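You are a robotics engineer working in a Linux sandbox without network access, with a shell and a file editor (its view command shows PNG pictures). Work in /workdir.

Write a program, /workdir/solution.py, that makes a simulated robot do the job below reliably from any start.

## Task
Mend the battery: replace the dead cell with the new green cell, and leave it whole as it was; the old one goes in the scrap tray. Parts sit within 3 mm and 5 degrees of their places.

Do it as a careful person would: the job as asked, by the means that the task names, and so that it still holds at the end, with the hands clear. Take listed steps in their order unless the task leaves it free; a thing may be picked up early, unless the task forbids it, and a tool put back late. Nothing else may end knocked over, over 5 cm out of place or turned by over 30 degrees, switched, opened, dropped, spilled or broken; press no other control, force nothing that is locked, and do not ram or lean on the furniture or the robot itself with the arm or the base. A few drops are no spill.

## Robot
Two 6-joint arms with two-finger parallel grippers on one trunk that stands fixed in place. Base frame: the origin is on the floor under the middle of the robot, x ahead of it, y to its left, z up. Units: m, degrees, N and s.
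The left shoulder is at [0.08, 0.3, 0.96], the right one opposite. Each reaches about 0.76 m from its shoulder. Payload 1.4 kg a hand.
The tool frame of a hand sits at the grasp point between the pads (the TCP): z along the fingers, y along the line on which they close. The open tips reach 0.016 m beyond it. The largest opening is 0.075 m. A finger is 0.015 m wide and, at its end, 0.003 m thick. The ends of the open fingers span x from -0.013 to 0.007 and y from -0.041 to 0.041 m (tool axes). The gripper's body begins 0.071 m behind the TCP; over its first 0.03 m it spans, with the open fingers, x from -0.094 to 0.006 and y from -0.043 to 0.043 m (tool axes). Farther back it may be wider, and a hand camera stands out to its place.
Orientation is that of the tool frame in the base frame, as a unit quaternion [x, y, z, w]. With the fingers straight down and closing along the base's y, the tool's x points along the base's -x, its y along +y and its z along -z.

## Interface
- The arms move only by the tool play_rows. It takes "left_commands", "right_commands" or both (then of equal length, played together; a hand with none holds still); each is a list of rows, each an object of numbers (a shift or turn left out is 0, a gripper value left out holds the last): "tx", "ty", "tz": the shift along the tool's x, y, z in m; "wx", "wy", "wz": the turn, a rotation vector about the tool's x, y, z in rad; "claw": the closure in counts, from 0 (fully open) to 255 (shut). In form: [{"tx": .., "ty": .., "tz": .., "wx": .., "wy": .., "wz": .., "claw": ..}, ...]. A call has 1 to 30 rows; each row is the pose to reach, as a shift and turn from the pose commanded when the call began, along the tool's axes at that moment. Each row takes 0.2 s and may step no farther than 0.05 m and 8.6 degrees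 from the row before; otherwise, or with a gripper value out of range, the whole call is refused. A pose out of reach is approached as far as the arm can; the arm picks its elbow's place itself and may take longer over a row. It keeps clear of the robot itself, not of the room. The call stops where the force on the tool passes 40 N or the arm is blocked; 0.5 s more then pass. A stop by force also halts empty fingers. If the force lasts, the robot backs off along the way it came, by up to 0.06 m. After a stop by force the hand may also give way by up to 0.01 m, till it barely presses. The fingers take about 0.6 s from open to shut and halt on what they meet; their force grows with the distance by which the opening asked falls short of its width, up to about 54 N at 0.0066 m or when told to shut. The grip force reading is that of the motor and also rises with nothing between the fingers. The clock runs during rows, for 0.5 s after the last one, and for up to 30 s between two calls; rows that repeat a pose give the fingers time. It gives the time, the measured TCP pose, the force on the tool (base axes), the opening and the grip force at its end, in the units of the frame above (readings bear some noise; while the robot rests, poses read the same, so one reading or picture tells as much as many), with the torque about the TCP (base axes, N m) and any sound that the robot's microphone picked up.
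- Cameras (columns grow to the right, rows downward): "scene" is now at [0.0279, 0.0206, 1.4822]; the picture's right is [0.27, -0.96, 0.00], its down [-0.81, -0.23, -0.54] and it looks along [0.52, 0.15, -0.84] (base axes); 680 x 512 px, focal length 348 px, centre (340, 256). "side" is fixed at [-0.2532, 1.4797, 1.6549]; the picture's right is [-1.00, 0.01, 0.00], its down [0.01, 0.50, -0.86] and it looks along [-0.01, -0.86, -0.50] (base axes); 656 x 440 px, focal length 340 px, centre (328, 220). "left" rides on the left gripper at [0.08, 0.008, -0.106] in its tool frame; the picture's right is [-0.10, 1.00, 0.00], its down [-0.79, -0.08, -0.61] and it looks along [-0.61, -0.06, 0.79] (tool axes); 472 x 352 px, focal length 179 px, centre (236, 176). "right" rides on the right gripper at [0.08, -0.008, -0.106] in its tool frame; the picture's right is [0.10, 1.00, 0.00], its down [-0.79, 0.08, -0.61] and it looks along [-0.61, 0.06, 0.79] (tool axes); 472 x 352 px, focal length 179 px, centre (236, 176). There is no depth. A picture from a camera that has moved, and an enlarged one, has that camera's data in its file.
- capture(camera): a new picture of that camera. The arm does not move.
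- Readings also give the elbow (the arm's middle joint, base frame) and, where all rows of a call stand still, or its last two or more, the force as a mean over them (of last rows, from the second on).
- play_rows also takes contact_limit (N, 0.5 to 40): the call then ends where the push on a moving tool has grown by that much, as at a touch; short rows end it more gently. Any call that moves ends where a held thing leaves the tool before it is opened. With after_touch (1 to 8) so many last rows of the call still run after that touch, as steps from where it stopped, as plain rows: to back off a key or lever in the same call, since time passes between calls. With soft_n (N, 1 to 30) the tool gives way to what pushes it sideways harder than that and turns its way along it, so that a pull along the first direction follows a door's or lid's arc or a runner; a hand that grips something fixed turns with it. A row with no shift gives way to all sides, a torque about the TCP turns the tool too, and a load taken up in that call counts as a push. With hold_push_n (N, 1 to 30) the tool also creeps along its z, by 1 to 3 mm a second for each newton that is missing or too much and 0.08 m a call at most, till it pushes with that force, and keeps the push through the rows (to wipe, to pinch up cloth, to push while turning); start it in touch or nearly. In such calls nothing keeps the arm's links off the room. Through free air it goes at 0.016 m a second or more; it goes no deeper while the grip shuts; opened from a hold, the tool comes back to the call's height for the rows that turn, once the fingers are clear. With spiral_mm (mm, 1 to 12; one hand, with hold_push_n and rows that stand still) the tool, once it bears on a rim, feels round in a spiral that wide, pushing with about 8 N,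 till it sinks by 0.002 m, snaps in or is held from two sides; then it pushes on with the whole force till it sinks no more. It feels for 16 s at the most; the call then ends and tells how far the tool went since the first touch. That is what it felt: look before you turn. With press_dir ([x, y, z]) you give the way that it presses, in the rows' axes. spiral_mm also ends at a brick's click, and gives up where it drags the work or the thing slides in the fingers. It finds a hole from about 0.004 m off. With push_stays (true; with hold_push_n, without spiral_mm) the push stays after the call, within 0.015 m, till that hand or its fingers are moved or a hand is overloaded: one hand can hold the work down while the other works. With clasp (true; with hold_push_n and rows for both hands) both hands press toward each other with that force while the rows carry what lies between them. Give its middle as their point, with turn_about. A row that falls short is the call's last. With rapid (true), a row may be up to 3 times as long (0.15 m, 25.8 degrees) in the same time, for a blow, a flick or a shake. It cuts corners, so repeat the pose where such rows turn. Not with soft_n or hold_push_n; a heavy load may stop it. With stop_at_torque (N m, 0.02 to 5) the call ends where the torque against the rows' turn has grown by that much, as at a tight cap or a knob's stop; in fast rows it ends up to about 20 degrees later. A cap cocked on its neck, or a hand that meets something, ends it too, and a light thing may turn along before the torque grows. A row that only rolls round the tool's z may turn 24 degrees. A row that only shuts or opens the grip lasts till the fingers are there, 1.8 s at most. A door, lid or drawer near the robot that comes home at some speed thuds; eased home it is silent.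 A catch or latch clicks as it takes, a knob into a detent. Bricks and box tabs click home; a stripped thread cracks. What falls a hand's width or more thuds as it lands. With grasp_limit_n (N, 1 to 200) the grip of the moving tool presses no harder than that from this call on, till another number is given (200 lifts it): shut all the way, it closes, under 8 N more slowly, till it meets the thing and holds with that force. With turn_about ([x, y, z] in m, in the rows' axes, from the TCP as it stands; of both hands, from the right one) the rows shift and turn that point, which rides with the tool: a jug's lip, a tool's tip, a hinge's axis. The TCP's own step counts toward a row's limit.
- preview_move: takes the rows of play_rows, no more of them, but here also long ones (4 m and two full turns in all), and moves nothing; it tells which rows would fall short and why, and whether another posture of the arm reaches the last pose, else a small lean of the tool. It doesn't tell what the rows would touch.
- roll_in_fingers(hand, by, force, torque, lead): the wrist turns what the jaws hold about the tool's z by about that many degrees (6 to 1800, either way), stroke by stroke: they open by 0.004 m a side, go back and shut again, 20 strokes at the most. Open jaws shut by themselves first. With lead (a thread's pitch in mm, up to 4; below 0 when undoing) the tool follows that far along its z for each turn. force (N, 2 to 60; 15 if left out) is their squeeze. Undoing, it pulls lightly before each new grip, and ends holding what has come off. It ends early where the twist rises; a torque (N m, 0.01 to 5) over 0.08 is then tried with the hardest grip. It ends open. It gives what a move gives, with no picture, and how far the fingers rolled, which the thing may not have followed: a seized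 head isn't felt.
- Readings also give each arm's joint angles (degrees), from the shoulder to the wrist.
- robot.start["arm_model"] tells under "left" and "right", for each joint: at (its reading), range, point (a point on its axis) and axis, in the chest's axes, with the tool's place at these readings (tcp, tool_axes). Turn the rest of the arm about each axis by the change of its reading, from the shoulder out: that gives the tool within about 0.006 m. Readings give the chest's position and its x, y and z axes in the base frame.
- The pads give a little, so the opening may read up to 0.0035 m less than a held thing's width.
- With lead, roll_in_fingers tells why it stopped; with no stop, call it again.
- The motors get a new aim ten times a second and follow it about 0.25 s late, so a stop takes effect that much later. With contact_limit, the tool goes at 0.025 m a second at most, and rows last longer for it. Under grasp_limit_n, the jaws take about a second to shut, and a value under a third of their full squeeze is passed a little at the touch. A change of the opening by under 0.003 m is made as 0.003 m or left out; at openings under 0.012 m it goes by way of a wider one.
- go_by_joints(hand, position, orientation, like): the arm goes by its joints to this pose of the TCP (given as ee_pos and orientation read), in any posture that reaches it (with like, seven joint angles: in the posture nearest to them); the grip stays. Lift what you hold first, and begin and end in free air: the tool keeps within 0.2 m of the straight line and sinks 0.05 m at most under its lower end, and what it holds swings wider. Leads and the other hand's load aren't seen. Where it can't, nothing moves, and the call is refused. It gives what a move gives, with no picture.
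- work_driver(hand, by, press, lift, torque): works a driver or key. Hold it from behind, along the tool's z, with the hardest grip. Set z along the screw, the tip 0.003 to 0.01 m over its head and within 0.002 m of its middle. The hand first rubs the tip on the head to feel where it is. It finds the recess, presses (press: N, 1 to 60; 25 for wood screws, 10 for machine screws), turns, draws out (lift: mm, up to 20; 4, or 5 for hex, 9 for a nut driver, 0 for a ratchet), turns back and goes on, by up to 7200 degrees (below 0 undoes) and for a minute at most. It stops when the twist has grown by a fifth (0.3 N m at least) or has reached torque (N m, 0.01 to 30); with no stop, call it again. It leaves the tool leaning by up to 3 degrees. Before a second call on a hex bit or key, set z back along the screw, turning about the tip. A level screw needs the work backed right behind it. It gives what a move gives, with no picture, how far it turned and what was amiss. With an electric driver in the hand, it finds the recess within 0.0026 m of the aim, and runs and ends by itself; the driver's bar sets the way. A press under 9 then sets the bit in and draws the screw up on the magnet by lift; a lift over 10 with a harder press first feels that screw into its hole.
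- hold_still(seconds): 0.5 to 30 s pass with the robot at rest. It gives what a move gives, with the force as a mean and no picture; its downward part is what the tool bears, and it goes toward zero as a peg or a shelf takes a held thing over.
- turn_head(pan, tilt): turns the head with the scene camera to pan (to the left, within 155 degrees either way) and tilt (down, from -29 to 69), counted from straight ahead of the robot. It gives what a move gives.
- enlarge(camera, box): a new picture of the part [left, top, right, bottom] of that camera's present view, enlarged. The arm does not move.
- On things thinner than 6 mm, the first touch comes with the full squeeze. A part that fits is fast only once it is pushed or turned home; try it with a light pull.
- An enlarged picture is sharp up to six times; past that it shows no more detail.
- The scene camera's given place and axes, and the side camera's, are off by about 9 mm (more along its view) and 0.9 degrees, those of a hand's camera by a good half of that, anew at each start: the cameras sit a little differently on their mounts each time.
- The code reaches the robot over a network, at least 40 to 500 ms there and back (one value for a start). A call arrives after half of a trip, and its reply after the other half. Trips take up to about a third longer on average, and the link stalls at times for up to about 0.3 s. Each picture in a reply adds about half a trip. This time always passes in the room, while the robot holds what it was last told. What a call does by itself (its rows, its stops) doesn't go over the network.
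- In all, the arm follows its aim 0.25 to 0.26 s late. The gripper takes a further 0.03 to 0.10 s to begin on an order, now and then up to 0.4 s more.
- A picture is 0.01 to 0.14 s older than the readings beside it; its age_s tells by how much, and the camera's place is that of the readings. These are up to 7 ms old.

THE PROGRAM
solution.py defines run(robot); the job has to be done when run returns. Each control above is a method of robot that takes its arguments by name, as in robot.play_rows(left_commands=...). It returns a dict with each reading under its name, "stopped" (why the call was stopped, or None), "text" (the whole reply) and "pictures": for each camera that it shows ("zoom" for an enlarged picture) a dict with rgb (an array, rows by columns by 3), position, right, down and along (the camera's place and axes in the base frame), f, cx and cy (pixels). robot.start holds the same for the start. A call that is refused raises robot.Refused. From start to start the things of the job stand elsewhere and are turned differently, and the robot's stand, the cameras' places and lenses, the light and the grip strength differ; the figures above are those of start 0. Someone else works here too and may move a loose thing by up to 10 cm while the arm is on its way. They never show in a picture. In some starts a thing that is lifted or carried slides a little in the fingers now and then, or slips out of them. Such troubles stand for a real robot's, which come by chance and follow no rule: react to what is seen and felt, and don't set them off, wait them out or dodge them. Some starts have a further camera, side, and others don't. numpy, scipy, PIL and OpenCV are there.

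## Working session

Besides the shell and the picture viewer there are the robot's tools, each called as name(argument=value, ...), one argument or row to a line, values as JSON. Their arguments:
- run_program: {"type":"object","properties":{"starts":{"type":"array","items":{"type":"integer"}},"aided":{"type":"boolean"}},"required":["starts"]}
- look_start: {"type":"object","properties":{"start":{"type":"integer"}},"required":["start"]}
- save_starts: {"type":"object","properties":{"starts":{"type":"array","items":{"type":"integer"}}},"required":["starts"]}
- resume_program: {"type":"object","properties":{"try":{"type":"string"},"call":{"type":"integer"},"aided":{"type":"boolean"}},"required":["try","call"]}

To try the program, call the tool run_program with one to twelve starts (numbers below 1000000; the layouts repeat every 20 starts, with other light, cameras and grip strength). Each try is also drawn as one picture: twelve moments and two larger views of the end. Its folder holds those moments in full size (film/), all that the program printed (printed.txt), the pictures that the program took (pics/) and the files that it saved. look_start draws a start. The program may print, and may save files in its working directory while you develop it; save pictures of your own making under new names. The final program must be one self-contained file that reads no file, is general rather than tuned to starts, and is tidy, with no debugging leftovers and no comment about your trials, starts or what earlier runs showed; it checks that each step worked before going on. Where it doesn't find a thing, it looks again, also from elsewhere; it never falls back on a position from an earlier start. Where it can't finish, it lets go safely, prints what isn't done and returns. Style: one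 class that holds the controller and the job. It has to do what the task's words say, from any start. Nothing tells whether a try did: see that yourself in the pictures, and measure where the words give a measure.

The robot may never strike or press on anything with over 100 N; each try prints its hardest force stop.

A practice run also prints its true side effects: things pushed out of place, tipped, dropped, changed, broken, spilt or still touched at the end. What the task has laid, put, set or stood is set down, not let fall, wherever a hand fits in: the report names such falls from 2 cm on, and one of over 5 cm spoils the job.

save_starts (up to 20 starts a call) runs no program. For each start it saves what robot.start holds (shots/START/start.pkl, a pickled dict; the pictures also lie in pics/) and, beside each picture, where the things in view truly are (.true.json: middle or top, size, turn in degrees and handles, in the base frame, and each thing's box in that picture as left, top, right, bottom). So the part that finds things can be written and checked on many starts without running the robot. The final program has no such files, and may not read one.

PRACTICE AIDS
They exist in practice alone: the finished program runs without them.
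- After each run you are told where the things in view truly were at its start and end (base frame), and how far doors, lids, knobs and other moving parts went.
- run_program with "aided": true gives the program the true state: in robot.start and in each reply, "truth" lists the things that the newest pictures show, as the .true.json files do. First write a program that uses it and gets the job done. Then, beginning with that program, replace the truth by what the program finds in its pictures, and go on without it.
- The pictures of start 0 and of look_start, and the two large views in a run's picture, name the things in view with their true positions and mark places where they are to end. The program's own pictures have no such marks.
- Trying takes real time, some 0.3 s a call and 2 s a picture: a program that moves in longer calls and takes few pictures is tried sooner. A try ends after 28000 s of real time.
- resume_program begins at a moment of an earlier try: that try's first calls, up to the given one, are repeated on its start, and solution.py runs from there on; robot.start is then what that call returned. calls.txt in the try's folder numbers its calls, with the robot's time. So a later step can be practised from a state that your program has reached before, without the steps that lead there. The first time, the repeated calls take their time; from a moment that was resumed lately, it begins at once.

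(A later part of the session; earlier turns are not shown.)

```bash
cd /workdir; ls runs/052_start136 | head -30; grep -n -E "FAIL|LEG" runs/052_start136/log.txt | tail -60; cat runs/052_start136/printed.txt | tail -30
```

```text
calls.txt
film
film.png
fit001.pkl
fit001_0.jpg
fit002.pkl
fit002_0.jpg
fit003.pkl
fit003_0.jpg
fit004.pkl
fit004_0.jpg
fit005.pkl
fit005_0.jpg
fit006.pkl
fit006_0.jpg
fit007.pkl
fit007_0.jpg
fit007_1.jpg
fit008.pkl
fit008_0.jpg
fit008_1.jpg
fit009.pkl
fit009_0.jpg
fit010.pkl
fit010_0.jpg
fit011.pkl
fit011_0.jpg
fit012.pkl
fit012_0.jpg
fit013.pkl
71:[58 65.8] FAIL in set_down the new cell slipped out of the fingers
72:[58 65.8] FAIL in set_aside the new cell slipped out of the fingers
230:[185 231.5] FAIL in clasp the new cell is not where it should be
231:[185 231.5] FAIL in put_in the new cell is not where it should be
262:[208 251.7]    LEG 4 34 [349.  -63.6 825.1]
263:[208 251.7] FAIL in travel the left hand does not get to its place
264:[208 251.7] FAIL in seat the left hand does not get to its place
265:[208 251.7] FAIL in put_in the left hand does not get to its place
277:[214 257.5]    LEG 4 31 [350.6 -65.3 823. ]
278:[214 257.5] FAIL in travel the left hand does not get to its place
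279:[214 257.5] FAIL in seat the left hand does not get to its place
280:[214 257.5] FAIL in put_in the left hand does not get to its place
292:[220 263.4]    LEG 4 32 [349.9 -65.3 823.6]
293:[220 263.4] FAIL in travel the left hand does not get to its place
294:[220 263.4] FAIL in seat the left hand does not get to its place
295:[220 263.4] FAIL in put_in the left hand does not get to its place
307:[226 269.3]    LEG 4 32 [349.9 -65.2 823.7]
308:[226 269.3] FAIL in travel the left hand does not get to its place
309:[226 269.3] FAIL in seat the left hand does not get to its place
310:[226 269.3] FAIL in put_in the left hand does not get to its place
322:[232 275.1]    LEG 4 32 [349.9 -65.2 823.9]
323:[232 275.1] FAIL in travel the left hand does not get to its place
324:[232 275.1] FAIL in seat the left hand does not get to its place
325:[232 275.1] FAIL in put_in the left hand does not get to its place
337:[238 280.9]    LEG 4 32 [349.9 -65.2 824. ]
338:[238 280.9] FAIL in travel the left hand does not get to its place
339:[238 280.9] FAIL in seat the left hand does not get to its place
340:[238 280.9] FAIL in put_in the left hand does not get to its place
350:[242 285.7]    LEG 4 36 [350.1 -65.  827.8]
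351:[242 285.7] FAIL in travel the left hand does not get to its place
352:[242 285.7] FAIL in set_down the left hand does not get to its place
353:[242 285.7] FAIL in set_aside the left hand does not get to its place
363:[251 299.5]    LEG 4 24 [350.2 -66.3 814.9]
Trouble: the new cell slipped out of the fingers
Trouble: the new cell is not where it should be
Trouble: the left hand does not get to its place
Trouble: the left hand does not get to its place
Trouble: the left hand does not get to its place
Trouble: the left hand does not get to its place
Trouble: the left hand does not get to its place
Trouble: the left hand does not get to its place
Trouble: the left hand does not get to its place
Not done: putting the new cell in; fitting the clamp strip; fitting the cover; putting the battery back in its place; the last check
```

```bash
cd /workdir; cat src/c_plan.py src/d_move.py
```

```text
    # ------------------------------------------------------------ planning

    def chart(self, view):
        """Lowers the map of clutter wherever this view shows free space."""
        self.clutter = np.minimum(self.clutter, clutter_in(view, self.known_things(), self.trunk))
        if self.bench_top().any():
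            self.bench = shadow_of(MAP[self.bench_top()])

    def bench_top(self):
        """The part of the map where the bench is seen to be free of clutter, specks left out."""
        return widen(widen(self.clutter > 0, 2) == 0, 2) > 0

    def heights(self, without=()):
        """How high everything but these things stands on the map; between the robot and the bench lies nothing."""
        heights = self.clutter.copy()
        heights[shadow_of(np.vstack([MAP[self.bench], corners_of([self.trunk])])) & ~self.bench] = 0
        standing = [thing for thing in self.things if self.whole_of(thing).seen
                    and not (thing in without or thing.parent in without or self.holder_of(self.whole_of(thing)))]
        for body in standing + [self.trunk]:
            for solid in body.solids:
                corners = body.p + solid.corners @ body.R.T
                heights = np.maximum(heights, shadow_of(corners) * (corners[:, 2].max() - TABLE_Z))
        return heights

    def maps(self, without):
        """The heights, widened by each of the margins; fingertips may brush the bare bench."""
        heights = self.heights(without)
        return [widen(np.where(heights > 0, heights, -0.004), margin / MAP_STEP) for margin in MARGINS]

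    def spots_for(self, thing, gap, yaws=range(-180, 180, 15), spacing=4):
        """Poses for a thing on free bench, at least this gap all round. Roomy ones with a short, low way cost least."""
        heights = self.heights([thing])
        room = MAP_STEP * distance_transform_edt(self.bench_top() & (heights == 0))
        low, high = points_of(thing.solids).min(0), points_of(thing.solids).max(0)
        middles = MAP[::spacing, ::spacing][room[::spacing, ::spacing] > high[1] + gap] + thing.rest * UP
        p, R = np.repeat(middles, len(yaws), 0), np.tile(about_z(np.array(yaws)), (len(middles), 1, 1))
        spine = np.linspace(low[0] + 0.6 * high[1], high[0] - 0.6 * high[1], 15)
        swing = wrap(yaw_of(R) - yaw_of(thing.R))

        def under(share):
            along = about_z(yaw_of(thing.R) + share * swing)[:, None, :, 0]
            return map_index((thing.p + share * (p - thing.p))[:, None] + spine[:, None] * along)

        spare, heights = room[under(1)].min(1) - high[1], widen(heights, (high[1] + 0.015) / MAP_STEP)
        hurdle = np.max([heights[under(share)].max(1) for share in np.arange(0.15, 1, 0.15)], 0)
        cost = (np.linalg.norm(p - thing.p, axis=1) / 0.1 + np.abs(swing) / 60 + np.maximum(hurdle - 0.04, 0) / 0.02
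                + (np.maximum((0.032 if thing is self.shell else 0.045) - spare, 0) / 0.015) ** 2)
        return SimpleNamespace(p=p[spare > gap], R=R[spare > gap], cost=cost[spare > gap])

    def spots_in_tray(self, cell):
        """Poses for a cell on the tray's floor, level or with one end a little raised."""
        x, y, yaw, tilt = np.array(list(product(np.linspace(-0.03, 0.03, 5), (-0.012, 0, 0.012), range(0, 360, 15),
                                                (0, -12, 12)))).T
        R = Rot.from_euler("ZY", np.c_[yaw, tilt], degrees=True).as_matrix()
        corners = points_of(cell.solids) @ np.swapaxes(R, 1, 2)
        p = np.c_[x, y, 0.004 - corners[..., 2].min(1)]
        spare = (TRAY_INSIDE - np.abs(p[:, None] + corners)[..., :2]).min((1, 2))
        cost = np.abs(tilt) / 12 + (np.maximum(0.015 - spare, 0) / 0.008) ** 2
        fits = spare > 0.005
        return SimpleNamespace(p=self.tray.p + p[fits] @ self.tray.R.T, R=self.tray.R @ R[fits], cost=cost[fits])

    def in_tray(self, cell):
        return cell.parent is None and (np.abs((cell.p - self.tray.p) @ self.tray.R) < np.r_[TRAY_INSIDE, 0.022]).all()

    def grasp_on(self, part, arm, along=0.0, lean=20, heading=0, side=0, origin=(0, 0, 0)):
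        """A way to hold a part: the tool's pose in its axes, or in the shell's if it sits at that origin.

        A rough grasp (by the ends, off the middle or aslant) will do for moving the part but not for fitting it.
        A part with flat sides turns square to slanting fingers as they shut, which makes another grasp of it.
        """
        axes, endwise = poise(heading, lean, side), heading % 180 == 90
        squared = self.grasp_on(part, arm, along, lean, heading, 0, origin) if side and not part.rest else None
        opening, breadth = (0.075, np.ptp(points_of(part.solids)[:, 0])) if endwise else (part.opening, part.breadth)
        at, rough = (along, 0, part.waist) - part.pinch * axes[:, 2], endwise or along != 0 or side != 0
        at[2] = max(at[2], 0.001 - part.rest - (hand_cloud(opening) @ axes[2]).min())
        return SimpleNamespace(arm=arm, at=origin + at, axes=axes, opening=opening, breadth=breadth, rough=rough,
                               squared=squared, name=(part.name, arm.hand, along, lean, heading, side),
                               cost=(lean / 20 - 1) ** 2 + 0.5 * (arm.hand == "right") + 3 * rough + abs(side) / 13)

    def grasps_on(self, thing):
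        """All ways to hold a thing. The battery is held by the outermost part that is fast in it."""
        if thing is self.shell:
            handles = [part for part in (self.cover, self.strip) if part.fast][:1]
            return [self.grasp_on(part, self.left, 0, lean, heading, side, part.seat[0]) for part in handles
                    for lean, heading, side in product((10, 20, 30), (0, 180), (0, -6, 6))]
        ways, leans = [*product([0], thing.leans, (0, 180))], (-14, 0, 20, 35)
        if thing.parent is None:
            ways += [(along, lean, heading, side) for along, lean, heading, side
                     in product((0, -thing.span, thing.span), leans, (0, 180), (0, -13, 13)) if along or side]
            ways += [*product([0], leans, (-90, 90))] if thing.rest else []
        return [self.grasp_on(thing, arm, *way) for arm in self.arms for way in ways]

    def press_grasp(self):
        """The right hand's pose in the shell's axes as its shut fingertips hold the connector down."""
        axes = poise(90, 20, 22)
        return SimpleNamespace(arm=self.right, at=PRESS_SPOT - 0.016 * axes[:, 2], axes=axes, opening=0.0, cost=0.0)

    def toil(self, grasp, p, R, maps):
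        """The cost of a grasp at each of these poses of the thing: it grows near joint limits and other things."""
        arm, p, R = grasp.arm, p + R @ grasp.at, R @ grasp.axes
        cost = np.full(len(p), np.inf)
        near = np.flatnonzero(np.linalg.norm(p - 0.19 * R[..., 2] - arm.chain.points[1], axis=1) < 0.62)
        hits = headroom(maps, arm.chain, hand_cloud(grasp.opening), p[near], R[near]) < 0
        near, tight = near[~hits[0]], np.where(hits.T, list(MARGINS.values()), 0).sum(1)[~hits[0]]
        if len(near):
            angles, short = self.angles_for(arm, p[near], R[near])
            room = np.degrees(np.minimum(angles - arm.chain.limits[0], arm.chain.limits[1] - angles)).min(1)
            cost[near] = np.where((short < 0.001) & (room > 4), tight + (np.maximum(25 - room, 0) / 11) ** 2, np.inf)
        return cost

    def work_cost(self, p, R):
        """The cost of all the work on the battery at each of these poses of it."""
        duties = [self.press_grasp()]
        duties += [self.grasp_on(part, self.left, *part.pull, origin=part.seat[0])
                   for part in (self.cover, self.strip) if part.fast]
        duties += [self.grasp_on(part, self.left, origin=part.seat[0])
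                   for part in (self.cover, self.cells[0], self.cells[-1])]
        maps, cost = self.maps([self.shell]), np.zeros(len(p))
        for duty in duties:
            open_ = np.isfinite(cost)
            cost[open_] += self.toil(duty, p[open_], R[open_], maps) * (1.5 if duty.arm is self.right else 0.5)
        return cost

    def parking_cost(self, p, R):
        """The cost of laying the next part aside, were the battery at this pose."""
        part, before = self.cover if self.cover.fast else self.strip, self.snapshot()
        self.put(self.shell, None, p, R, LYING)
        spots = self.spots_for(part, 0.01)
        some, grasp = np.argsort(spots.cost)[::1 + len(spots.p) // 600], self.grasp_on(part, self.left, *part.pull)
        cost = spots.cost[some] + self.toil(grasp, spots.p[some], spots.R[some], self.maps([part]))
        self.restore(before)
        return 0.6 * cost.min(initial=np.inf)

    def work_spots(self):
        """Some well spread poses for the battery where both hands can work on it."""
        spots = self.spots_for(self.shell, 0.007, yaw_of(self.shell.R) + np.arange(-70, 71, 10), 3)
        cost, best = spots.cost + self.work_cost(spots.p, spots.R), []
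        for i in np.argsort(cost)[:np.isfinite(cost).sum()]:
            if len(best) < 16 and all(np.linalg.norm(spots.p[i] - spots.p[j]) > 0.04 for j in best):
                best.append(i)
        return SimpleNamespace(p=spots.p[best], R=spots.R[best],
                               cost=cost[best] + [self.parking_cost(spots.p[i], spots.R[i]) for i in best])

    def grasp_costs(self, thing, grasps, without=()):
        """What it costs to take a thing in each of these grasps, where it is now. One that has failed costs more."""
        maps = self.maps([self.whole_of(thing), *without])
        return np.array([grasp.cost + self.failed.count(grasp.name)
                         + self.toil(grasp, thing.p[None], thing.R[None], maps)[0] for grasp in grasps])

    def plan(self, thing, goals, seating):
        """The best grasp for taking a thing to one of the goals, which may be its seat: (grasp, p, R, True).

        Where no grasp suits both ends, the pose is a stop on the bench, from where another one does: (..., False).
        """
        arm, grasps = self.holder_of(thing), self.grasps_on(thing)
        there = self.maps([thing, self.shell] if seating else [thing])
        if arm:
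            grasps.insert(0, SimpleNamespace(**{**vars(arm.grasp), "at": -thing.at @ thing.axes, "axes": thing.axes.T}))
            first = np.r_[0.0, np.full(len(grasps) - 1, np.inf)]
        else:
            first = self.grasp_costs(thing, grasps)
        if not np.isfinite(first).any() or not len(goals.p):
            raise RuntimeError(f"there is no room to move the {thing.name}")
        worthy = [i for i, grasp in enumerate(grasps) if not grasp.rough or first[i] < first.min() + 1]
        grasps, first = [grasps[i] for i in worthy], first[worthy]
        holds, regrip = [grasp.squared or grasp for grasp in grasps], thing is not self.shell
        last = np.array([np.full(len(goals.p), np.inf) if seating and hold.rough or np.isinf(cost) and not regrip
                         else goals.cost + self.toil(hold, goals.p, goals.R, there)
                         for hold, cost in zip(holds, first)])
        total = first[:, None] + last
        if regrip and total.min() > first.min() + 6:
            stops, there = self.spots_for(thing, 0.018, range(-180, 180, 30), 9), self.maps([thing])
            stay = np.array([self.toil(hold, stops.p, stops.R, there) for hold in holds])
            onward = stay + np.array([hold.cost for hold in holds])[:, None] + last.min(1, keepdims=True)
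            detour = 4 + first[:, None] + stay + 0.4 * stops.cost + onward.min(0)
            if detour.min(initial=np.inf) < total.min():
                best, stop = np.unravel_index(np.argmin(detour), detour.shape)
                return grasps[best], stops.p[stop], stops.R[stop], False
        if not np.isfinite(total.min()):
            raise RuntimeError(f"no hand can take the {thing.name} where it has to go")
        best, goal = np.unravel_index(np.argmin(total), total.shape)
        return grasps[best], goals.p[goal], goals.R[goal], True

    def way_to(self, arm, p, R):
        """The poses through which to take the tool and its load to this one: up, across and down.

        The way across may bend, and the turn may come early or late; the arm should not stretch. A load is kept low
        and over the bench, a cell over bare bench, since it would roll far off anything else that it fell on.
        """
        cloud, load, start = hand_cloud(arm.width), self.load_of(arm), arm.tool.p
        for part in self.parts_of(load) if load else []:
            cloud = np.vstack([cloud, (part.p + cloud_of(part.solids, 0.015) @ part.R.T - start) @ arm.tool.R])
        goal = self.angles_for(arm, p, R)[0]
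        swing, elbow = goal - arm.joints.angles, min(np.radians(50), goal[2], arm.joints.angles[2])
        axes = forward(arm.chain, arm.joints.angles + arm.joints.errors + np.linspace(0, 1, 41)[:, None] * swing)[1]
        levels = np.arange(min(start[2], p[2], 0.97), 0.975, 0.008)

        def above(point, axes_there):
            points = np.c_[np.tile(point[:2], (len(levels), 1)), np.maximum(levels, point[2])]
            reached = self.angles_for(arm, points, np.tile(axes_there, (len(levels), 1, 1)))[1] < 0.003
            return points[np.maximum.accumulate(np.arange(len(levels)) * reached)]

        def legs(*corners):
            return np.concatenate([np.linspace(*corners[:2], 21), np.linspace(*corners[1:], 21)[1:]])

        a, b, maps, ways = above(start, arm.tool.R), above(p, R), self.maps([])[1:3], []
        clearance = 0.028 if load is self.cover else 0.016  # The tall cover can slide far down in the fingers.
        bends = sorted(product(np.arange(-3, 4) * 0.06, repeat=2), key=np.linalg.norm)
        for bend, turned in product(bends, (20, 4, 36)):
            cost = levels * (2 if load else 0.5) + np.linalg.norm(bend) / 2 + abs(turned - 20) / 1000
            if ways and min(way[0] for way in ways) < cost[0] - 0.02:
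                break
            middle = np.c_[(a + b)[:, :2] / 2 + bend, np.maximum((a + b)[:, 2] / 2, levels)]
            points, turns = legs(a, middle, b), axes[legs(0, turned, 40).round().astype(int)]
            close, wide = headroom(maps, arm.chain, cloud, points[:, 0] * (1, 1, 0), turns)
            room = np.r_[close[:3], wide[3:-3], close[-3:]][:, None] + points[..., 2]
            cost += 20 * np.maximum(clearance - room, 0).sum(0)
            if load and not self.bench[map_index(middle[0])]:
                cost += 0.3
            if load and load.rest:
                over_things = maps[1][map_index(points[1:, 0])] > 0
                cost += 2 * np.linalg.norm(np.diff(points[:, 0], axis=0), axis=1) @ over_things
            if not ways or cost.min() < min(way[0] for way in ways):
                angles, short = self.angles_for(arm, np.vstack(points[5:-1:5]), np.repeat(turns[5:-1:5], len(a), 0))
                strain = 1000 * np.maximum(short - 0.003, 0) + 3 * np.maximum(elbow - angles[:, 2], 0)
                cost += strain.reshape(-1, len(a)).max(0)
                ways.append((cost.min(), cost.argmin(), middle[cost.argmin()], turned))
        _, i, middle, turned = min(ways, key=lambda way: way[0])
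        poses = [(a[i], arm.tool.R, a[i] - start),
                 (middle, axes[turned], np.r_[middle - (a[i] + b[i]) / 2, turned - 20]),
                 (b[i], R, b[i] - p)]
        return [(point, axes_there) for point, axes_there, aside in poses if np.linalg.norm(aside) > 0.003] + [(p, R)]

    # ------------------------------------------------------------ moving

    def angles_for(self, arm, p, R):
        """The joint readings at which the tool truly has this pose (or poses), and how far they fall short."""
        axes = R @ arm.tool.axes.T
        angles, short = inverse(arm.chain, p - axes @ arm.tool.at - arm.base.p, axes)
        return angles - arm.joints.errors, short

    def play(self, arm, rows, **options):
        """Plays rows, and checks that they ran through (or to the touch they feel for) and the load is still held."""
        reply = self.note(self.robot.play_rows(**{arm.hand + "_commands": rows}, **options))
        load = self.load_of(arm)
        if load and arm.width < arm.grasp.breadth - 0.007:
            self.lay(load, load.p, yaw_of(load.R))
            load.known = False
            raise RuntimeError(f"the {load.name} slipped out of the fingers")
        if reply["stopped"] and not {"spiral_mm", "contact_limit"} & set(options):
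            raise RuntimeError(f"the {arm.hand} arm was stopped: {reply['stopped']}")

    def move(self, arm, p, R=None, step=0.025, **options):
        """Takes the tool to a pose along a straight line."""
        angles, short = self.angles_for(arm, p, arm.tool.R if R is None else R)
        if short > 0.015:
            raise RuntimeError(f"the {arm.hand} arm does not reach that far")
        shift, swing = forward(arm.chain, angles)[0] - arm.p, angles - arm.joints.angles
        turning = np.degrees(abs(swing[0]) + abs(swing[1:4].sum()) + np.abs(swing[4:]).sum())
        count = int(np.ceil(max(np.linalg.norm(shift) / step, turning / 7.5, 1)))
        shares = np.arange(1, min(count, 30) + 1)[:, None] / count
        axes = forward(arm.chain, arm.joints.angles + shares * swing)[1]
        self.play(arm, [dict(zip(("tx", "ty", "tz", "wx", "wy", "wz"), row.tolist()))
                        for row in np.c_[shares * shift @ arm.R, turn_of(arm.R.T @ axes)]], **options)
        if count > 30:
            self.move(arm, p, R, step, **options)

    def settle(self, arm, p, R, within, step=0.025):
        """Moves till the readings say that the tool is there, in spite of the joints' friction."""
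        for _ in range(4):
            self.move(arm, p, R, step)
            error = np.linalg.norm(np.r_[arm.tool.p - p, 0.06 * turn_of(R.T @ arm.tool.R)])
            if error < within:
                return
        if error > within + 0.004:
            raise RuntimeError(f"the {arm.hand} hand does not get to its place")

    def travel(self, arm, p, R):
        """Takes the tool and its load to a pose: up, across and down, by the shortest and lowest way that is clear."""
        for point, axes in self.way_to(arm, p, R):
            self.settle(arm, point, axes, 0.02)

    def rise(self, arm, by, step=0.01):
        self.move(arm, arm.tool.p + by * UP, step=step)

    def carry(self, thing, p, R, how, **options):
        """Takes a held thing to a pose in one of the ways above."""
        axes = R @ thing.axes.T
        how(self.holder_of(thing), p - axes @ thing.at, axes, **options)

    def grip(self, arm, opening):
        self.play(arm, [{"claw": claw_for(opening)}] * 2)

    def push_down(self, arm, force, **options):
        """Presses straight down. A push that is not to stay is eased again, or the soft arm would spring on."""
        down = (-UP @ arm.R).tolist()
        self.play(arm, [{}] * 8, hold_push_n=force, press_dir=down, **options)
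        if force > 10 and "push_stays" not in options:
            self.play(arm, [{}] * 4, hold_push_n=5, press_dir=down)

    def parked(self, arm):
        return np.linalg.norm(arm.tool.p - PARKS[arm.hand][0]) < 0.04

    def park(self, *arms):
        for arm in arms:
            if not self.parked(arm):
                self.travel(arm, *PARKS[arm.hand])

    # ------------------------------------------------------------ handling

    def clasp(self, thing, grasp):
        """Shuts the fingers on a thing, after two looks at it on the way down."""
        arm, whole = grasp.arm, self.whole_of(thing)

        def pose(above):
            return thing.p + thing.R @ grasp.at + above * UP, thing.R @ grasp.axes

        self.sounds = ""
        self.grip(arm, grasp.opening)
        self.travel(arm, *pose(0.06))
        if not arm.aligned:
            self.align_eye(arm, whole)
        self.look([whole], arm)
        self.settle(arm, *pose(0.022), 0.003)
        self.look([whole], arm)
        self.settle(arm, *pose(0), 0.0018, step=0.008)
        if whole is self.shell and not self.home:
            self.home = whole.p, yaw_of(whole.R)
        hold = grasp.squared or grasp
        off = (((arm.tool.p - thing.p) @ thing.R - hold.at) @ hold.axes) * [1, 0, 1]
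        arm.grasp = SimpleNamespace(**{**vars(hold), "at": hold.at + hold.axes @ off})
        self.grip(arm, 0)
        if not -0.005 < arm.width - grasp.breadth < 0.004:
            raise RuntimeError(f"the fingers did not close on the {thing.name}")

    def take_hold(self, thing, arm):
        """From now on the thing goes with the hand."""
        R = arm.tool.R @ arm.grasp.axes.T
        self.put(thing, arm.tool, arm.tool.p - R @ arm.grasp.at, R, HELD)
        thing.fast = False

    def pick_up(self, thing, grasp):
        self.park(*[arm for arm in self.arms if arm is not grasp.arm])
        self.failed.append(grasp.name)
        self.clasp(thing, grasp)
        self.failed.pop()
        if "pop" in self.sounds:  # The part by which the battery is held has sprung its catches.
            self.push_down(grasp.arm, 30)
        self.take_hold(thing, grasp.arm)
        self.rise(grasp.arm, 0.022, step=0.003)
        self.look_round(grasp.arm)

    def let_go(self, arm):
        """Opens the fingers, and draws them up clear of what they held."""
        self.grip(arm, arm.grasp.opening)
        arm.grasp = None
        self.rise(arm, 0.055)

    def set_down(self, thing, p, R, container=None):
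        """Carries a held thing to a pose on the bench or in a container, lets go of it there and looks at it."""
        arm, above = self.holder_of(thing), 0.04 if container else 0.02
        if container:
            at, axes = (p - container.p) @ container.R, container.R.T @ R
        self.carry(thing, p + above * UP, R, self.travel)
        self.look_round(arm)
        if container:
            p, R = container.p + container.R @ at, container.R @ axes
        hanging = arm.force[2]
        for above in (0.008, -0.003, -0.003):
            self.carry(thing, p + above * UP, R, self.move, step=0.004, contact_limit=15)
            if self.reading["stopped"] or arm.force[2] > hanging + 9 or thing.p[2] < p[2] + 0.002:
                break
        self.lay(thing, thing.p, yaw_of(thing.R))
        self.let_go(arm)
        self.look([thing], arm)

    def fetch(self, thing, goals, seating=False):
        """Gets a thing into a hand that can take it to one of the goals, and returns that goal."""
        for _ in range(8):
            grasp, p, R, direct = self.plan(thing, goals, seating)
            if not self.holder_of(thing):
                self.pick_up(thing, grasp)
            elif direct:
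                return p, R
            else:
                self.set_down(thing, p, R)
        raise RuntimeError(f"the {thing.name} does not come to lie the right way")

    def set_aside(self, thing, reserved=()):
        """Lays a thing on free bench, if it can be away from the poses that are reserved for the battery."""
        spots = self.spots_for(thing, 0.018, range(-180, 180, 30), 8) if thing.rest else self.spots_for(thing, 0.01)
        for p, R in reserved:
            spots.cost += 10 * (np.abs((spots.p - p) @ R)[:, :2] < (0.22, 0.09)).all(1)
        self.set_down(thing, *self.fetch(thing, spots))

    def make_room(self, thing):
        """Moves the loose parts that keep the fingers from a thing."""
        grasps = self.grasps_on(thing)
        for other in (self.strip, self.cover):
            if other is not thing and other.parent is None and not self.holder_of(thing) and (
                    self.grasp_costs(thing, grasps, [other]).min() + 8 < self.grasp_costs(thing, grasps).min()):
                self.set_aside(other)
```

```bash
cd /workdir; cat src/e_job.py
```

```text
    # ------------------------------------------------------------ the steps of the job

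    def survey(self):
        """Finds the things, sets the left hand's camera right and maps the bench."""
        self.park(*self.arms)
        if not self.shell.known:
            self.find(self.shell)
        if not self.left.aligned:
            way = unit((self.shell.p - self.left.chain.points[0]) * [1, 1, 0])
            heading = np.degrees(np.arctan2(way[1], way[0]))
            self.travel(self.left, self.shell.p - 0.06 * way + 0.13 * UP, poise(heading, 10))
            self.align_eye(self.left, self.shell)
            self.chart(self.look([self.shell], self.left)[1])
        for thing in (self.tray, self.new_cell):
            if not thing.known:
                self.find(thing)
        self.park(*self.arms)
        self.chart(self.shoot("left"))
        self.chart(self.shoot("scene", square_round(MAP_MIDDLE, 0.3)))

    def free_new_cell(self):
        """Lays the new cell in the open if it is hard to get at, or takes up the room that the battery needs."""
        cell, before = self.new_cell, self.snapshot()
        self.put(cell, self.shell, *self.seat_of(cell), SEATED)
        wanted = self.work_spots()
        self.restore(before)
        if (self.holder_of(cell) or self.grasp_costs(cell, self.grasps_on(cell)).min() > 2
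                or self.work_spots().cost.min(initial=np.inf) > wanted.cost.min(initial=np.inf) + 3):
            self.set_aside(cell, [(wanted.p[i], wanted.R[i]) for i in np.argsort(wanted.cost)[:1]])

    def bring_battery(self):
        """Moves the battery to where both hands can work on it, unless it lies well enough."""
        spots, p, R = self.work_spots(), self.shell.p, self.shell.R
        here = self.work_cost(p[None], R[None])[0] + self.parking_cost(p, R)
        if not (self.battery_lies_flat() and here < spots.cost.min(initial=np.inf) + 3):
            self.set_down(self.shell, *self.fetch(self.shell, spots))

    def pull_off(self, part):
        """Pulls a part out of its catches with the left hand, while the right one holds the shell down."""
        press, grasp = self.press_grasp(), self.grasp_on(part, self.left, *part.pull)

        def press_pose(above):
            return self.shell.p + self.shell.R @ press.at + above * UP, self.shell.R @ press.axes

        self.park(self.left)
        self.grip(self.right, 0.04)
        self.travel(self.right, *press_pose(0.07))
        if not self.right.aligned:
            self.align_eye(self.right, self.shell)
        self.look([self.shell], self.right)
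        self.grip(self.right, 0)
        self.clasp(part, grasp)
        self.settle(self.right, *press_pose(0.006), 0.0025)
        self.push_down(self.right, 22, push_stays=True)
        p, R = self.left.tool.p, self.left.tool.R
        try:
            for stroke in (1, 2):
                peel = turn(-np.radians(3 * stroke) * self.shell.R[:, 1])
                self.move(self.left, self.left.tool.p + 0.015 * UP, peel @ R, step=0.002)
                if "pop" in self.sounds:
                    break
        finally:
            if "pop" in self.sounds:
                self.take_hold(part, self.left)
        if part.fast:
            self.move(self.left, p, R, step=0.003)
            raise RuntimeError(f"the {part.name} did not come off")
        self.rise(self.right, 0.04)
        self.park(self.right)
        self.rise(self.left, 0.03)
        self.loosen(self.shell, NUDGED)
        self.look_round(self.left)

    def take_off(self, part):
        """Takes the cover or the strip off the battery and lays it aside."""
        if part.fast:
            self.make_room(part)
            self.bring_battery()
            self.pull_off(part)
        if part.parent:
            self.set_aside(part)

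    def scrap_dead_cell(self):
        if not self.dead_cell:
            self.park(*self.arms)
            self.sort_cells(self.look([self.shell]))
        cell = self.dead_cell
        if not self.in_tray(cell):
            self.make_room(cell)
            self.set_down(cell, *self.fetch(cell, self.spots_in_tray(cell)), self.tray)
        if not self.in_tray(cell):
            raise RuntimeError("the dead cell is not in the tray")

    def sits(self, part, arm):
        """Looks whether a part lies down in its seat: it is measured to, or the pictures suit that just as well."""
        views, before = self.look([part, self.shell], arm), self.snapshot()
        if (np.abs(self.off_seat(part)) < (0.004, 0.003, 0.0025)).all():
            return True
        free = self.score(part, self.fit(views, [part, self.shell], 0.004))
        self.restore(before)
        self.put(part, self.shell, *self.seat_of(part), SEATED)
        seated = self.score(part, self.fit(views, [self.shell], 0.004))
        self.restore(before)
        return seated > free - 0.05

    def seat(self, part):
        """Brings a held part in line over its seat, lowers it and presses it in. Tells whether it went home."""
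        arm, self.sounds = self.holder_of(part), ""
        for _ in range(3):
            self.carry(part, *self.seat_of(part, 0.04), self.travel)
            self.look([part, self.shell], arm)
            if np.abs(self.off_seat(part) - 0.04 * UP).max() < 0.012:
                break
        for _ in range(6):
            self.carry(part, *self.seat_of(part, part.hover), self.move, step=0.008)
            self.look([part, self.shell], arm, untouched=self.shell)
            off = self.off_seat(part)
            if np.abs(off[:, :2]).max() < 0.001 and np.ptp(off[:, 2]) < 0.003:
                break
        for above in np.arange(part.hover - 0.004, -0.0055, -0.004):
            self.carry(part, *self.seat_of(part, above), self.move, step=0.002)
        for push in part.pushes + [None]:
            if "snap" in self.sounds if part.pull else self.sits(part, arm):
                return True
            if push:
                self.push_down(arm, **push)
        self.rise(arm, 0.01, step=0.003)
        self.carry(part, *self.seat_of(part, 0.04), self.move, step=0.008)
        return False

    def put_in(self, part):
        """Puts a part into its seat; the strip and the cover have to snap home."""
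        if not part.fast:
            self.make_room(part)
            p, R = self.seat_of(part)
            self.fetch(part, SimpleNamespace(p=p[None], R=R[None], cost=np.zeros(1)), seating=True)
            arm = self.holder_of(part)
            if not any(self.seat(part) for _ in range(3)):
                raise RuntimeError(f"the {part.name} does not go home")
            self.put(part, self.shell, *self.seat_of(part), LOOSE)
            part.fast = bool(part.pull)
        else:
            arm = self.left
            self.clasp(part, self.grasp_on(part, arm))
            self.push_down(arm, 30)
        self.let_go(arm)
        if not self.sits(part, arm):
            raise RuntimeError(f"the {part.name} does not sit in its place")
        self.put(part, self.shell, *self.seat_of(part), SEATED)

    def put_battery_back(self):
        """Takes the battery to the free spot that is nearest to where it lay, unless it lies there still."""
        (p, yaw), shell = self.home, self.shell
        if not self.battery_lies_flat() or np.linalg.norm(shell.p - p) > 0.03 or abs(wrap(yaw_of(shell.R) - yaw)) > 12:
            spots = self.spots_for(shell, 0.003, yaw + np.array([-8, 0, 8]), 2)
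            spots.cost = np.linalg.norm(spots.p - p, axis=1) / 0.004 + np.abs(wrap(yaw_of(spots.R) - yaw)) / 4
            near = np.argsort(spots.cost)[:250]
            goals = SimpleNamespace(p=spots.p[near], R=spots.R[near], cost=spots.cost[near])
            self.set_down(shell, *self.fetch(shell, goals))

    def finish(self):
        """Takes the hands clear and looks the work over."""
        self.park(*self.arms)
        self.look([self.shell, self.cover])
        self.look([self.tray, self.dead_cell])
        self.scrap_dead_cell()
        self.park(*self.arms)

    def recover(self):
        """After a step that failed: frees the hands of what they did not lift, and finds what has gone astray."""
        for arm in self.arms[::-1]:
            load = self.load_of(arm)
            if load:
                self.grip(arm, 0)
            elif arm.grasp:
                self.let_go(arm)
            if arm.tool.p[2] < TABLE_Z + 0.06:
                self.rise(arm, 0.04)
        for thing in sorted(self.things, key=lambda thing: bool(self.holder_of(thing))):
            thing.known |= thing.fast
            if thing.seen and not thing.known:
                expected, held = corners_of([thing]), self.holder_of(thing)
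                if held:
                    thing.known = True
                    self.set_aside(thing)
                else:
                    self.find(thing)
                if held or np.abs(corners_of([thing]) - expected).max() < 0.004:
                    self.least_score = max(self.least_score - 0.1, 0.25)  # It was only hard to see.

    def persist(self, step):
        """Tries a step a few times, putting things right in between, and tells whether it worked."""
        self.least_score = FAIR_SCORE
        for attempt in range(7):
            try:
                if attempt:
                    self.recover()
                step()
                return True
            except (RuntimeError, ValueError, self.robot.Refused) as trouble:
                print(f"Trouble: {trouble}")
        return False

    def stand_down(self):
        """Puts down what the hands hold, on a free spot or else right below, and takes them clear."""
        def unload(arm):
            if self.load_of(arm):
                self.set_aside(self.load_of(arm))

        def release(arm):
            load = self.load_of(arm)
            if load:
                for _ in range(3):
                    self.push_down(arm, 6)
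                self.lay(load, load.p, yaw_of(load.R))
            if arm.grasp:
                self.let_go(arm)

        for step, arm in product((unload, release, self.park), self.arms[::-1]):
            try:
                step(arm)
            except (RuntimeError, ValueError, self.robot.Refused) as trouble:
                print(f"Trouble: {trouble}")

    def mend(self):
        steps = [("finding the things", self.survey),
                 ("getting at the new cell", self.free_new_cell),
                 ("taking the cover off", lambda: self.take_off(self.cover)),
                 ("taking the clamp strip off", lambda: self.take_off(self.strip)),
                 ("putting the dead cell in the scrap tray", self.scrap_dead_cell),
                 ("putting the new cell in", lambda: self.put_in(self.new_cell)),
                 ("fitting the clamp strip", lambda: self.put_in(self.strip)),
                 ("fitting the cover", lambda: self.put_in(self.cover)),
                 ("putting the battery back in its place", self.put_battery_back),
                 ("the last check", self.finish)]
        for number, (_, step) in enumerate(steps):
            if not self.persist(step):
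                self.stand_down()
                print("Not done: " + "; ".join(name for name, _ in steps[number:]))
                return
        print("The battery is mended, and the dead cell is in the scrap tray.")
```

```bash
cd /workdir; sed -n 215,282p runs/052_start136/log.txt | cut -c1-230; sed -n 340,380p runs/052_start136/log.txt | cut -c1-230
```

```text
[175 221.4]        play left 3 ['contact_limit'] p [ 561.  -108.   768.5] F [-2.3, 1.4, 2.1] w 0.0169
[176 222.7]        play left 2 [] p [ 559.6 -107.2  764.4] F [0.3, -0.7, 0.4] w 0.0317
[177 224.6]        play left 6 [] p [ 560.7 -107.7  816.1] F [-0.5, 0.0, -0.7] w 0.0317
[180 224.6]   fit70 r4 dead cell:0.65(84/125,24/45)
[180 224.6]   fit71 r12 dead cell:0.83(98/117,26/32)
[180 224.6] == step done True
[180 224.6]    state [('battery', [442.5, 193.1, 740.0], -61.7), ('cover', [479.1, 387.2, 739.9], -75.4), ('clamp strip', [403.2, 133.7, 740.1], -62.2), ('dead cell', [560.1, -115.5, 755.1], -46.7), ('new cell', [425.8, -24.3, 749
[180 224.6] put_in new cell
[180 224.6] plan new cell left lean 20   -> [438.5 190.9 757.2] -62 tilt 0 True 0.6s
[180 224.6] clasp new cell ('new cell', 'left', 0, 20, 0, 0)
[181 229.2]        play left 2 [] p [ 559.6 -107.9  815.3] F [1.1, -0.3, -1.3] w 0.0317
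[182 231.5]        play left 8 [] p [423.1 -23.5 822.4] F [3.1, -1.5, -1.9] w 0.0317
[185 231.5]   fit72 r4 new cell:0.04(0/176,0/75)
[185 231.5]   fit73 r12 new cell:0.04(0/176,0/75)
[185 231.5]    MISSING ['new cell']
[185 231.5] FAIL in clasp the new cell is not where it should be
[185 231.5] FAIL in put_in the new cell is not where it should be
[185 231.5] RECOVER
[185 231.5] find new cell
[187 231.5]   fit74 r12 new cell:0.97(141/144,62/65)
[187 231.5]   fit75 r12 new cell:0.97(141/144,62/65)
[187 231.5]    state [('battery', [442.5, 193.1, 740.0], -61.7), ('cover', [479.1, 387.2, 739.9], -75.4), ('clamp strip', [403.1, 133.7, 740.1], -62.2), ('dead cell', [560.1, -115.5, 755.1], -46.7), ('new cell', [356.2, -67.4, 748
[187 231.5] put_in new cell
[187 231.5] plan new cell left lean 28   -> [438.5 191.  757.2] -62 tilt 0 True 0.4s
[187 231.5] clasp new cell ('new cell', 'left', 0, 28, 0, 0)
[188 235.8]        play left 2 [] p [422.5 -23.2 822.2] F [1.8, -1.4, -0.4] w 0.0317
[189 237.5]        play left 5 [] p [354.4 -61.  819.5] F [1.4, -0.8, 0.4] w 0.0317
[192 237.5]   fit76 r4 new cell:0.95(77/80,30/30)
[192 237.5]   fit77 r12 new cell:0.95(77/80,30/30)
[193 239.1]        play left 2 [] p [353.3 -61.7 816.2] F [-0.8, 0.7, 0.3] w 0.0317
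[194 240.2]        play left 2 [] p [352.5 -64.5 782.7] F [0.3, 1.0, 0.9] w 0.0317
[197 240.2]   fit78 r4 new cell:0.97(72/72,17/17)
[197 240.2]   fit79 r12 new cell:0.97(74/74,19/19)
[198 242.3]        play left 3 [] p [349.9 -65.7 761.8] F [-0.3, 0.0, 0.5] w 0.0317
[199 243.2]        play left 1 [] p [350.6 -64.1 760.1] F [-3.1, 2.4, 6.6] w 0.0317
[200 244.5]        play left 2 [] p [351.5 -64.5 760.2] F [-1.5, 0.9, 3.5] w 0.0169
[201 246.8]        play left 8 [] p [349.7 -64.6 778.1] F [0.9, -1.0, -2.3] w 0.0169
[204 246.8]   fit80 r4 battery:0.60(12/23,5/13) cover:0.92(17/17,9/9) clamp strip:0.90(16/16,2/2) dead cell:none new cell:0.91(13/13,4/4) scrap tray:0.95(32/32,16/16)
[204 246.8]   fit81 r12 battery:0.60(12/23,5/13) cover:0.92(17/17,9/9) clamp strip:0.90(16/16,2/2) dead cell:none new cell:0.91(13/13,4/4) scrap tray:0.95(31/31,16/16)
[204 246.8]      off seat clamp strip [[34.3, -58.8, -26.3], [34.3, -57.3, -26.5]]
[204 246.8]      in hand new cell [-0.7  0.2  0. ] [-0.    0.48  0.35]
[204 246.8] plan new cell left lean 28   -> [438.5 191.  757.2] -62 tilt 0 True 0.1s
[204 246.8] seat new cell
[205 248.9]        play left 2 [] p [350.3 -65.1 790.5] F [-0.5, -1.0, -1.9] w 0.0169
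[206 249.9]        play left 2 [] p [350.4 -65.1 790.6] F [1.2, -0.4, -1.1] w 0.0169
[207 250.8]        play left 2 [] p [350.5 -65.2 790.7] F [0.5, -0.3, -1.4] w 0.0169
[208 251.7]        play left 2 [] p [350.5 -65.2 790.8] F [0.4, -0.1, -1.7] w 0.0169
[208 251.7]    LEG 4 34 [349.  -63.6 825.1]
[208 251.7] FAIL in travel the left hand does not get to its place
[208 251.7] FAIL in seat the left hand does not get to its place
[208 251.7] FAIL in put_in the left hand does not get to its place
[208 251.7] RECOVER
[209 252.8]        play left 2 [] p [350.6 -65.3 790.9] F [-0.2, -0.2, -0.9] w 0.0169
[210 253.7]        play left 5 [] p [350.6 -65.3 791. ] F [-0.1, -0.6, -0.9] w 0.0169
[210 253.7]    state [('battery', [442.5, 193.5, 740.0], -61.8), ('cover', [478.0, 387.0, 739.9], -75.3), ('clamp strip', [403.6, 133.7, 740.1], -61.4), ('dead cell', [559.9, -115.5, 754.9], -46.7), ('new cell', [356.1, -68.6, 780
[210 253.7] put_in new cell
[210 253.7] plan new cell left lean 28   -> [438.6 191.4 757.2] -62 tilt 0 True 0.1s
[210 253.7] seat new cell
[211 254.8]        play left 2 [] p [350.  -65.4 791.6] F [1.2, -1.3, -1.9] w 0.0169
[212 255.7]        play left 2 [] p [350.  -65.4 791.5] F [2.3, -0.8, -1.8] w 0.0169
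[213 256.6]        play left 2 [] p [350.  -65.4 791.6] F [0.5, -1.9, -0.7] w 0.0169
[214 257.5]        play left 2 [] p [350.  -65.3 791.6] F [1.3, -2.3, -0.3] w 0.0169
[214 257.5]    LEG 4 31 [350.6 -65.3 823. ]
[214 257.5] FAIL in travel the left hand does not get to its place
[214 257.5] FAIL in seat the left hand does not get to its place
[214 257.5] FAIL in put_in the left hand does not get to its place
[214 257.5] RECOVER
[215 258.6]        play left 2 [] p [349.9 -65.3 791.6] F [0.2, -1.0, -1.6] w 0.0169
[238 280.9] FAIL in put_in the left hand does not get to its place
[238 280.9] == step done False
[238 280.9]    state [('battery', [442.5, 193.5, 740.0], -61.8), ('cover', [478.0, 387.0, 739.9], -75.3), ('clamp strip', [403.6, 133.7, 740.1], -61.4), ('dead cell', [559.9, -115.5, 754.9], -46.7), ('new cell', [355.6, -68.3, 781
[238 280.9] set_aside new cell
[238 280.9] plan new cell left lean 28   -> [430.  -30.  749.2] -30 tilt 0 True 1.0s
[238 280.9] set_down new cell
[239 283.0]        play left 2 [] p [350.2 -65.1 792.1] F [-0.4, -0.2, -0.9] w 0.0169
[240 283.9]        play left 2 [] p [350.4 -65.2 792.2] F [0.7, -0.1, 0.3] w 0.0169
[241 284.8]        play left 2 [] p [350.4 -65.2 792.2] F [0.1, -0.4, -1.3] w 0.0169
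[242 285.7]        play left 2 [] p [350.4 -65.2 792.2] F [0.7, -0.7, -0.6] w 0.0169
[242 285.7]    LEG 4 36 [350.1 -65.  827.8]
[242 285.7] FAIL in travel the left hand does not get to its place
[242 285.7] FAIL in set_down the left hand does not get to its place
[242 285.7] FAIL in set_aside the left hand does not get to its place
[243 288.0]        play left 8 ['hold_push_n', 'press_dir'] p [349.6 -64.4 769.3] F [-0.5, 0.3, -0.5] w 0.0169
[244 290.3]        play left 8 ['hold_push_n', 'press_dir'] p [351.4 -66.  759.4] F [-0.7, 1.4, 7.2] w 0.0169
[245 292.6]        play left 8 ['hold_push_n', 'press_dir'] p [351.  -66.8 759.8] F [-0.7, 1.1, 5.7] w 0.0169
[246 293.9]        play left 2 [] p [351.5 -67.7 759.4] F [-0.6, 0.4, 5.8] w 0.032
[247 295.7]        play left 6 [] p [350.2 -66.3 790.9] F [0.2, -0.2, -0.9] w 0.032
[248 296.6]        play left 1 [] p [350.3 -66.3 791. ] F [0.3, 0.3, -0.8] w 0.032
[249 297.5]        play left 1 [] p [350.3 -66.4 791.1] F [1.6, -0.4, -0.8] w 0.032
[250 298.4]        play left 1 [] p [350.4 -66.4 791.2] F [-0.4, 0.1, -0.4] w 0.032
[251 299.5]        play left 1 [] p [350.4 -66.5 791.3] F [0.0, -0.1, -0.4] w 0.032
[251 299.5]    LEG 4 24 [350.2 -66.3 814.9]
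[252 302.6]        play left 12 [] p [344.5 185.8 893.5] F [0.7, -0.2, 0.6] w 0.032
[253 306.7]        play left 17 [] p [221.6 440.6 971.1] F [-0.1, -0.4, -1.7] w 0.032
```

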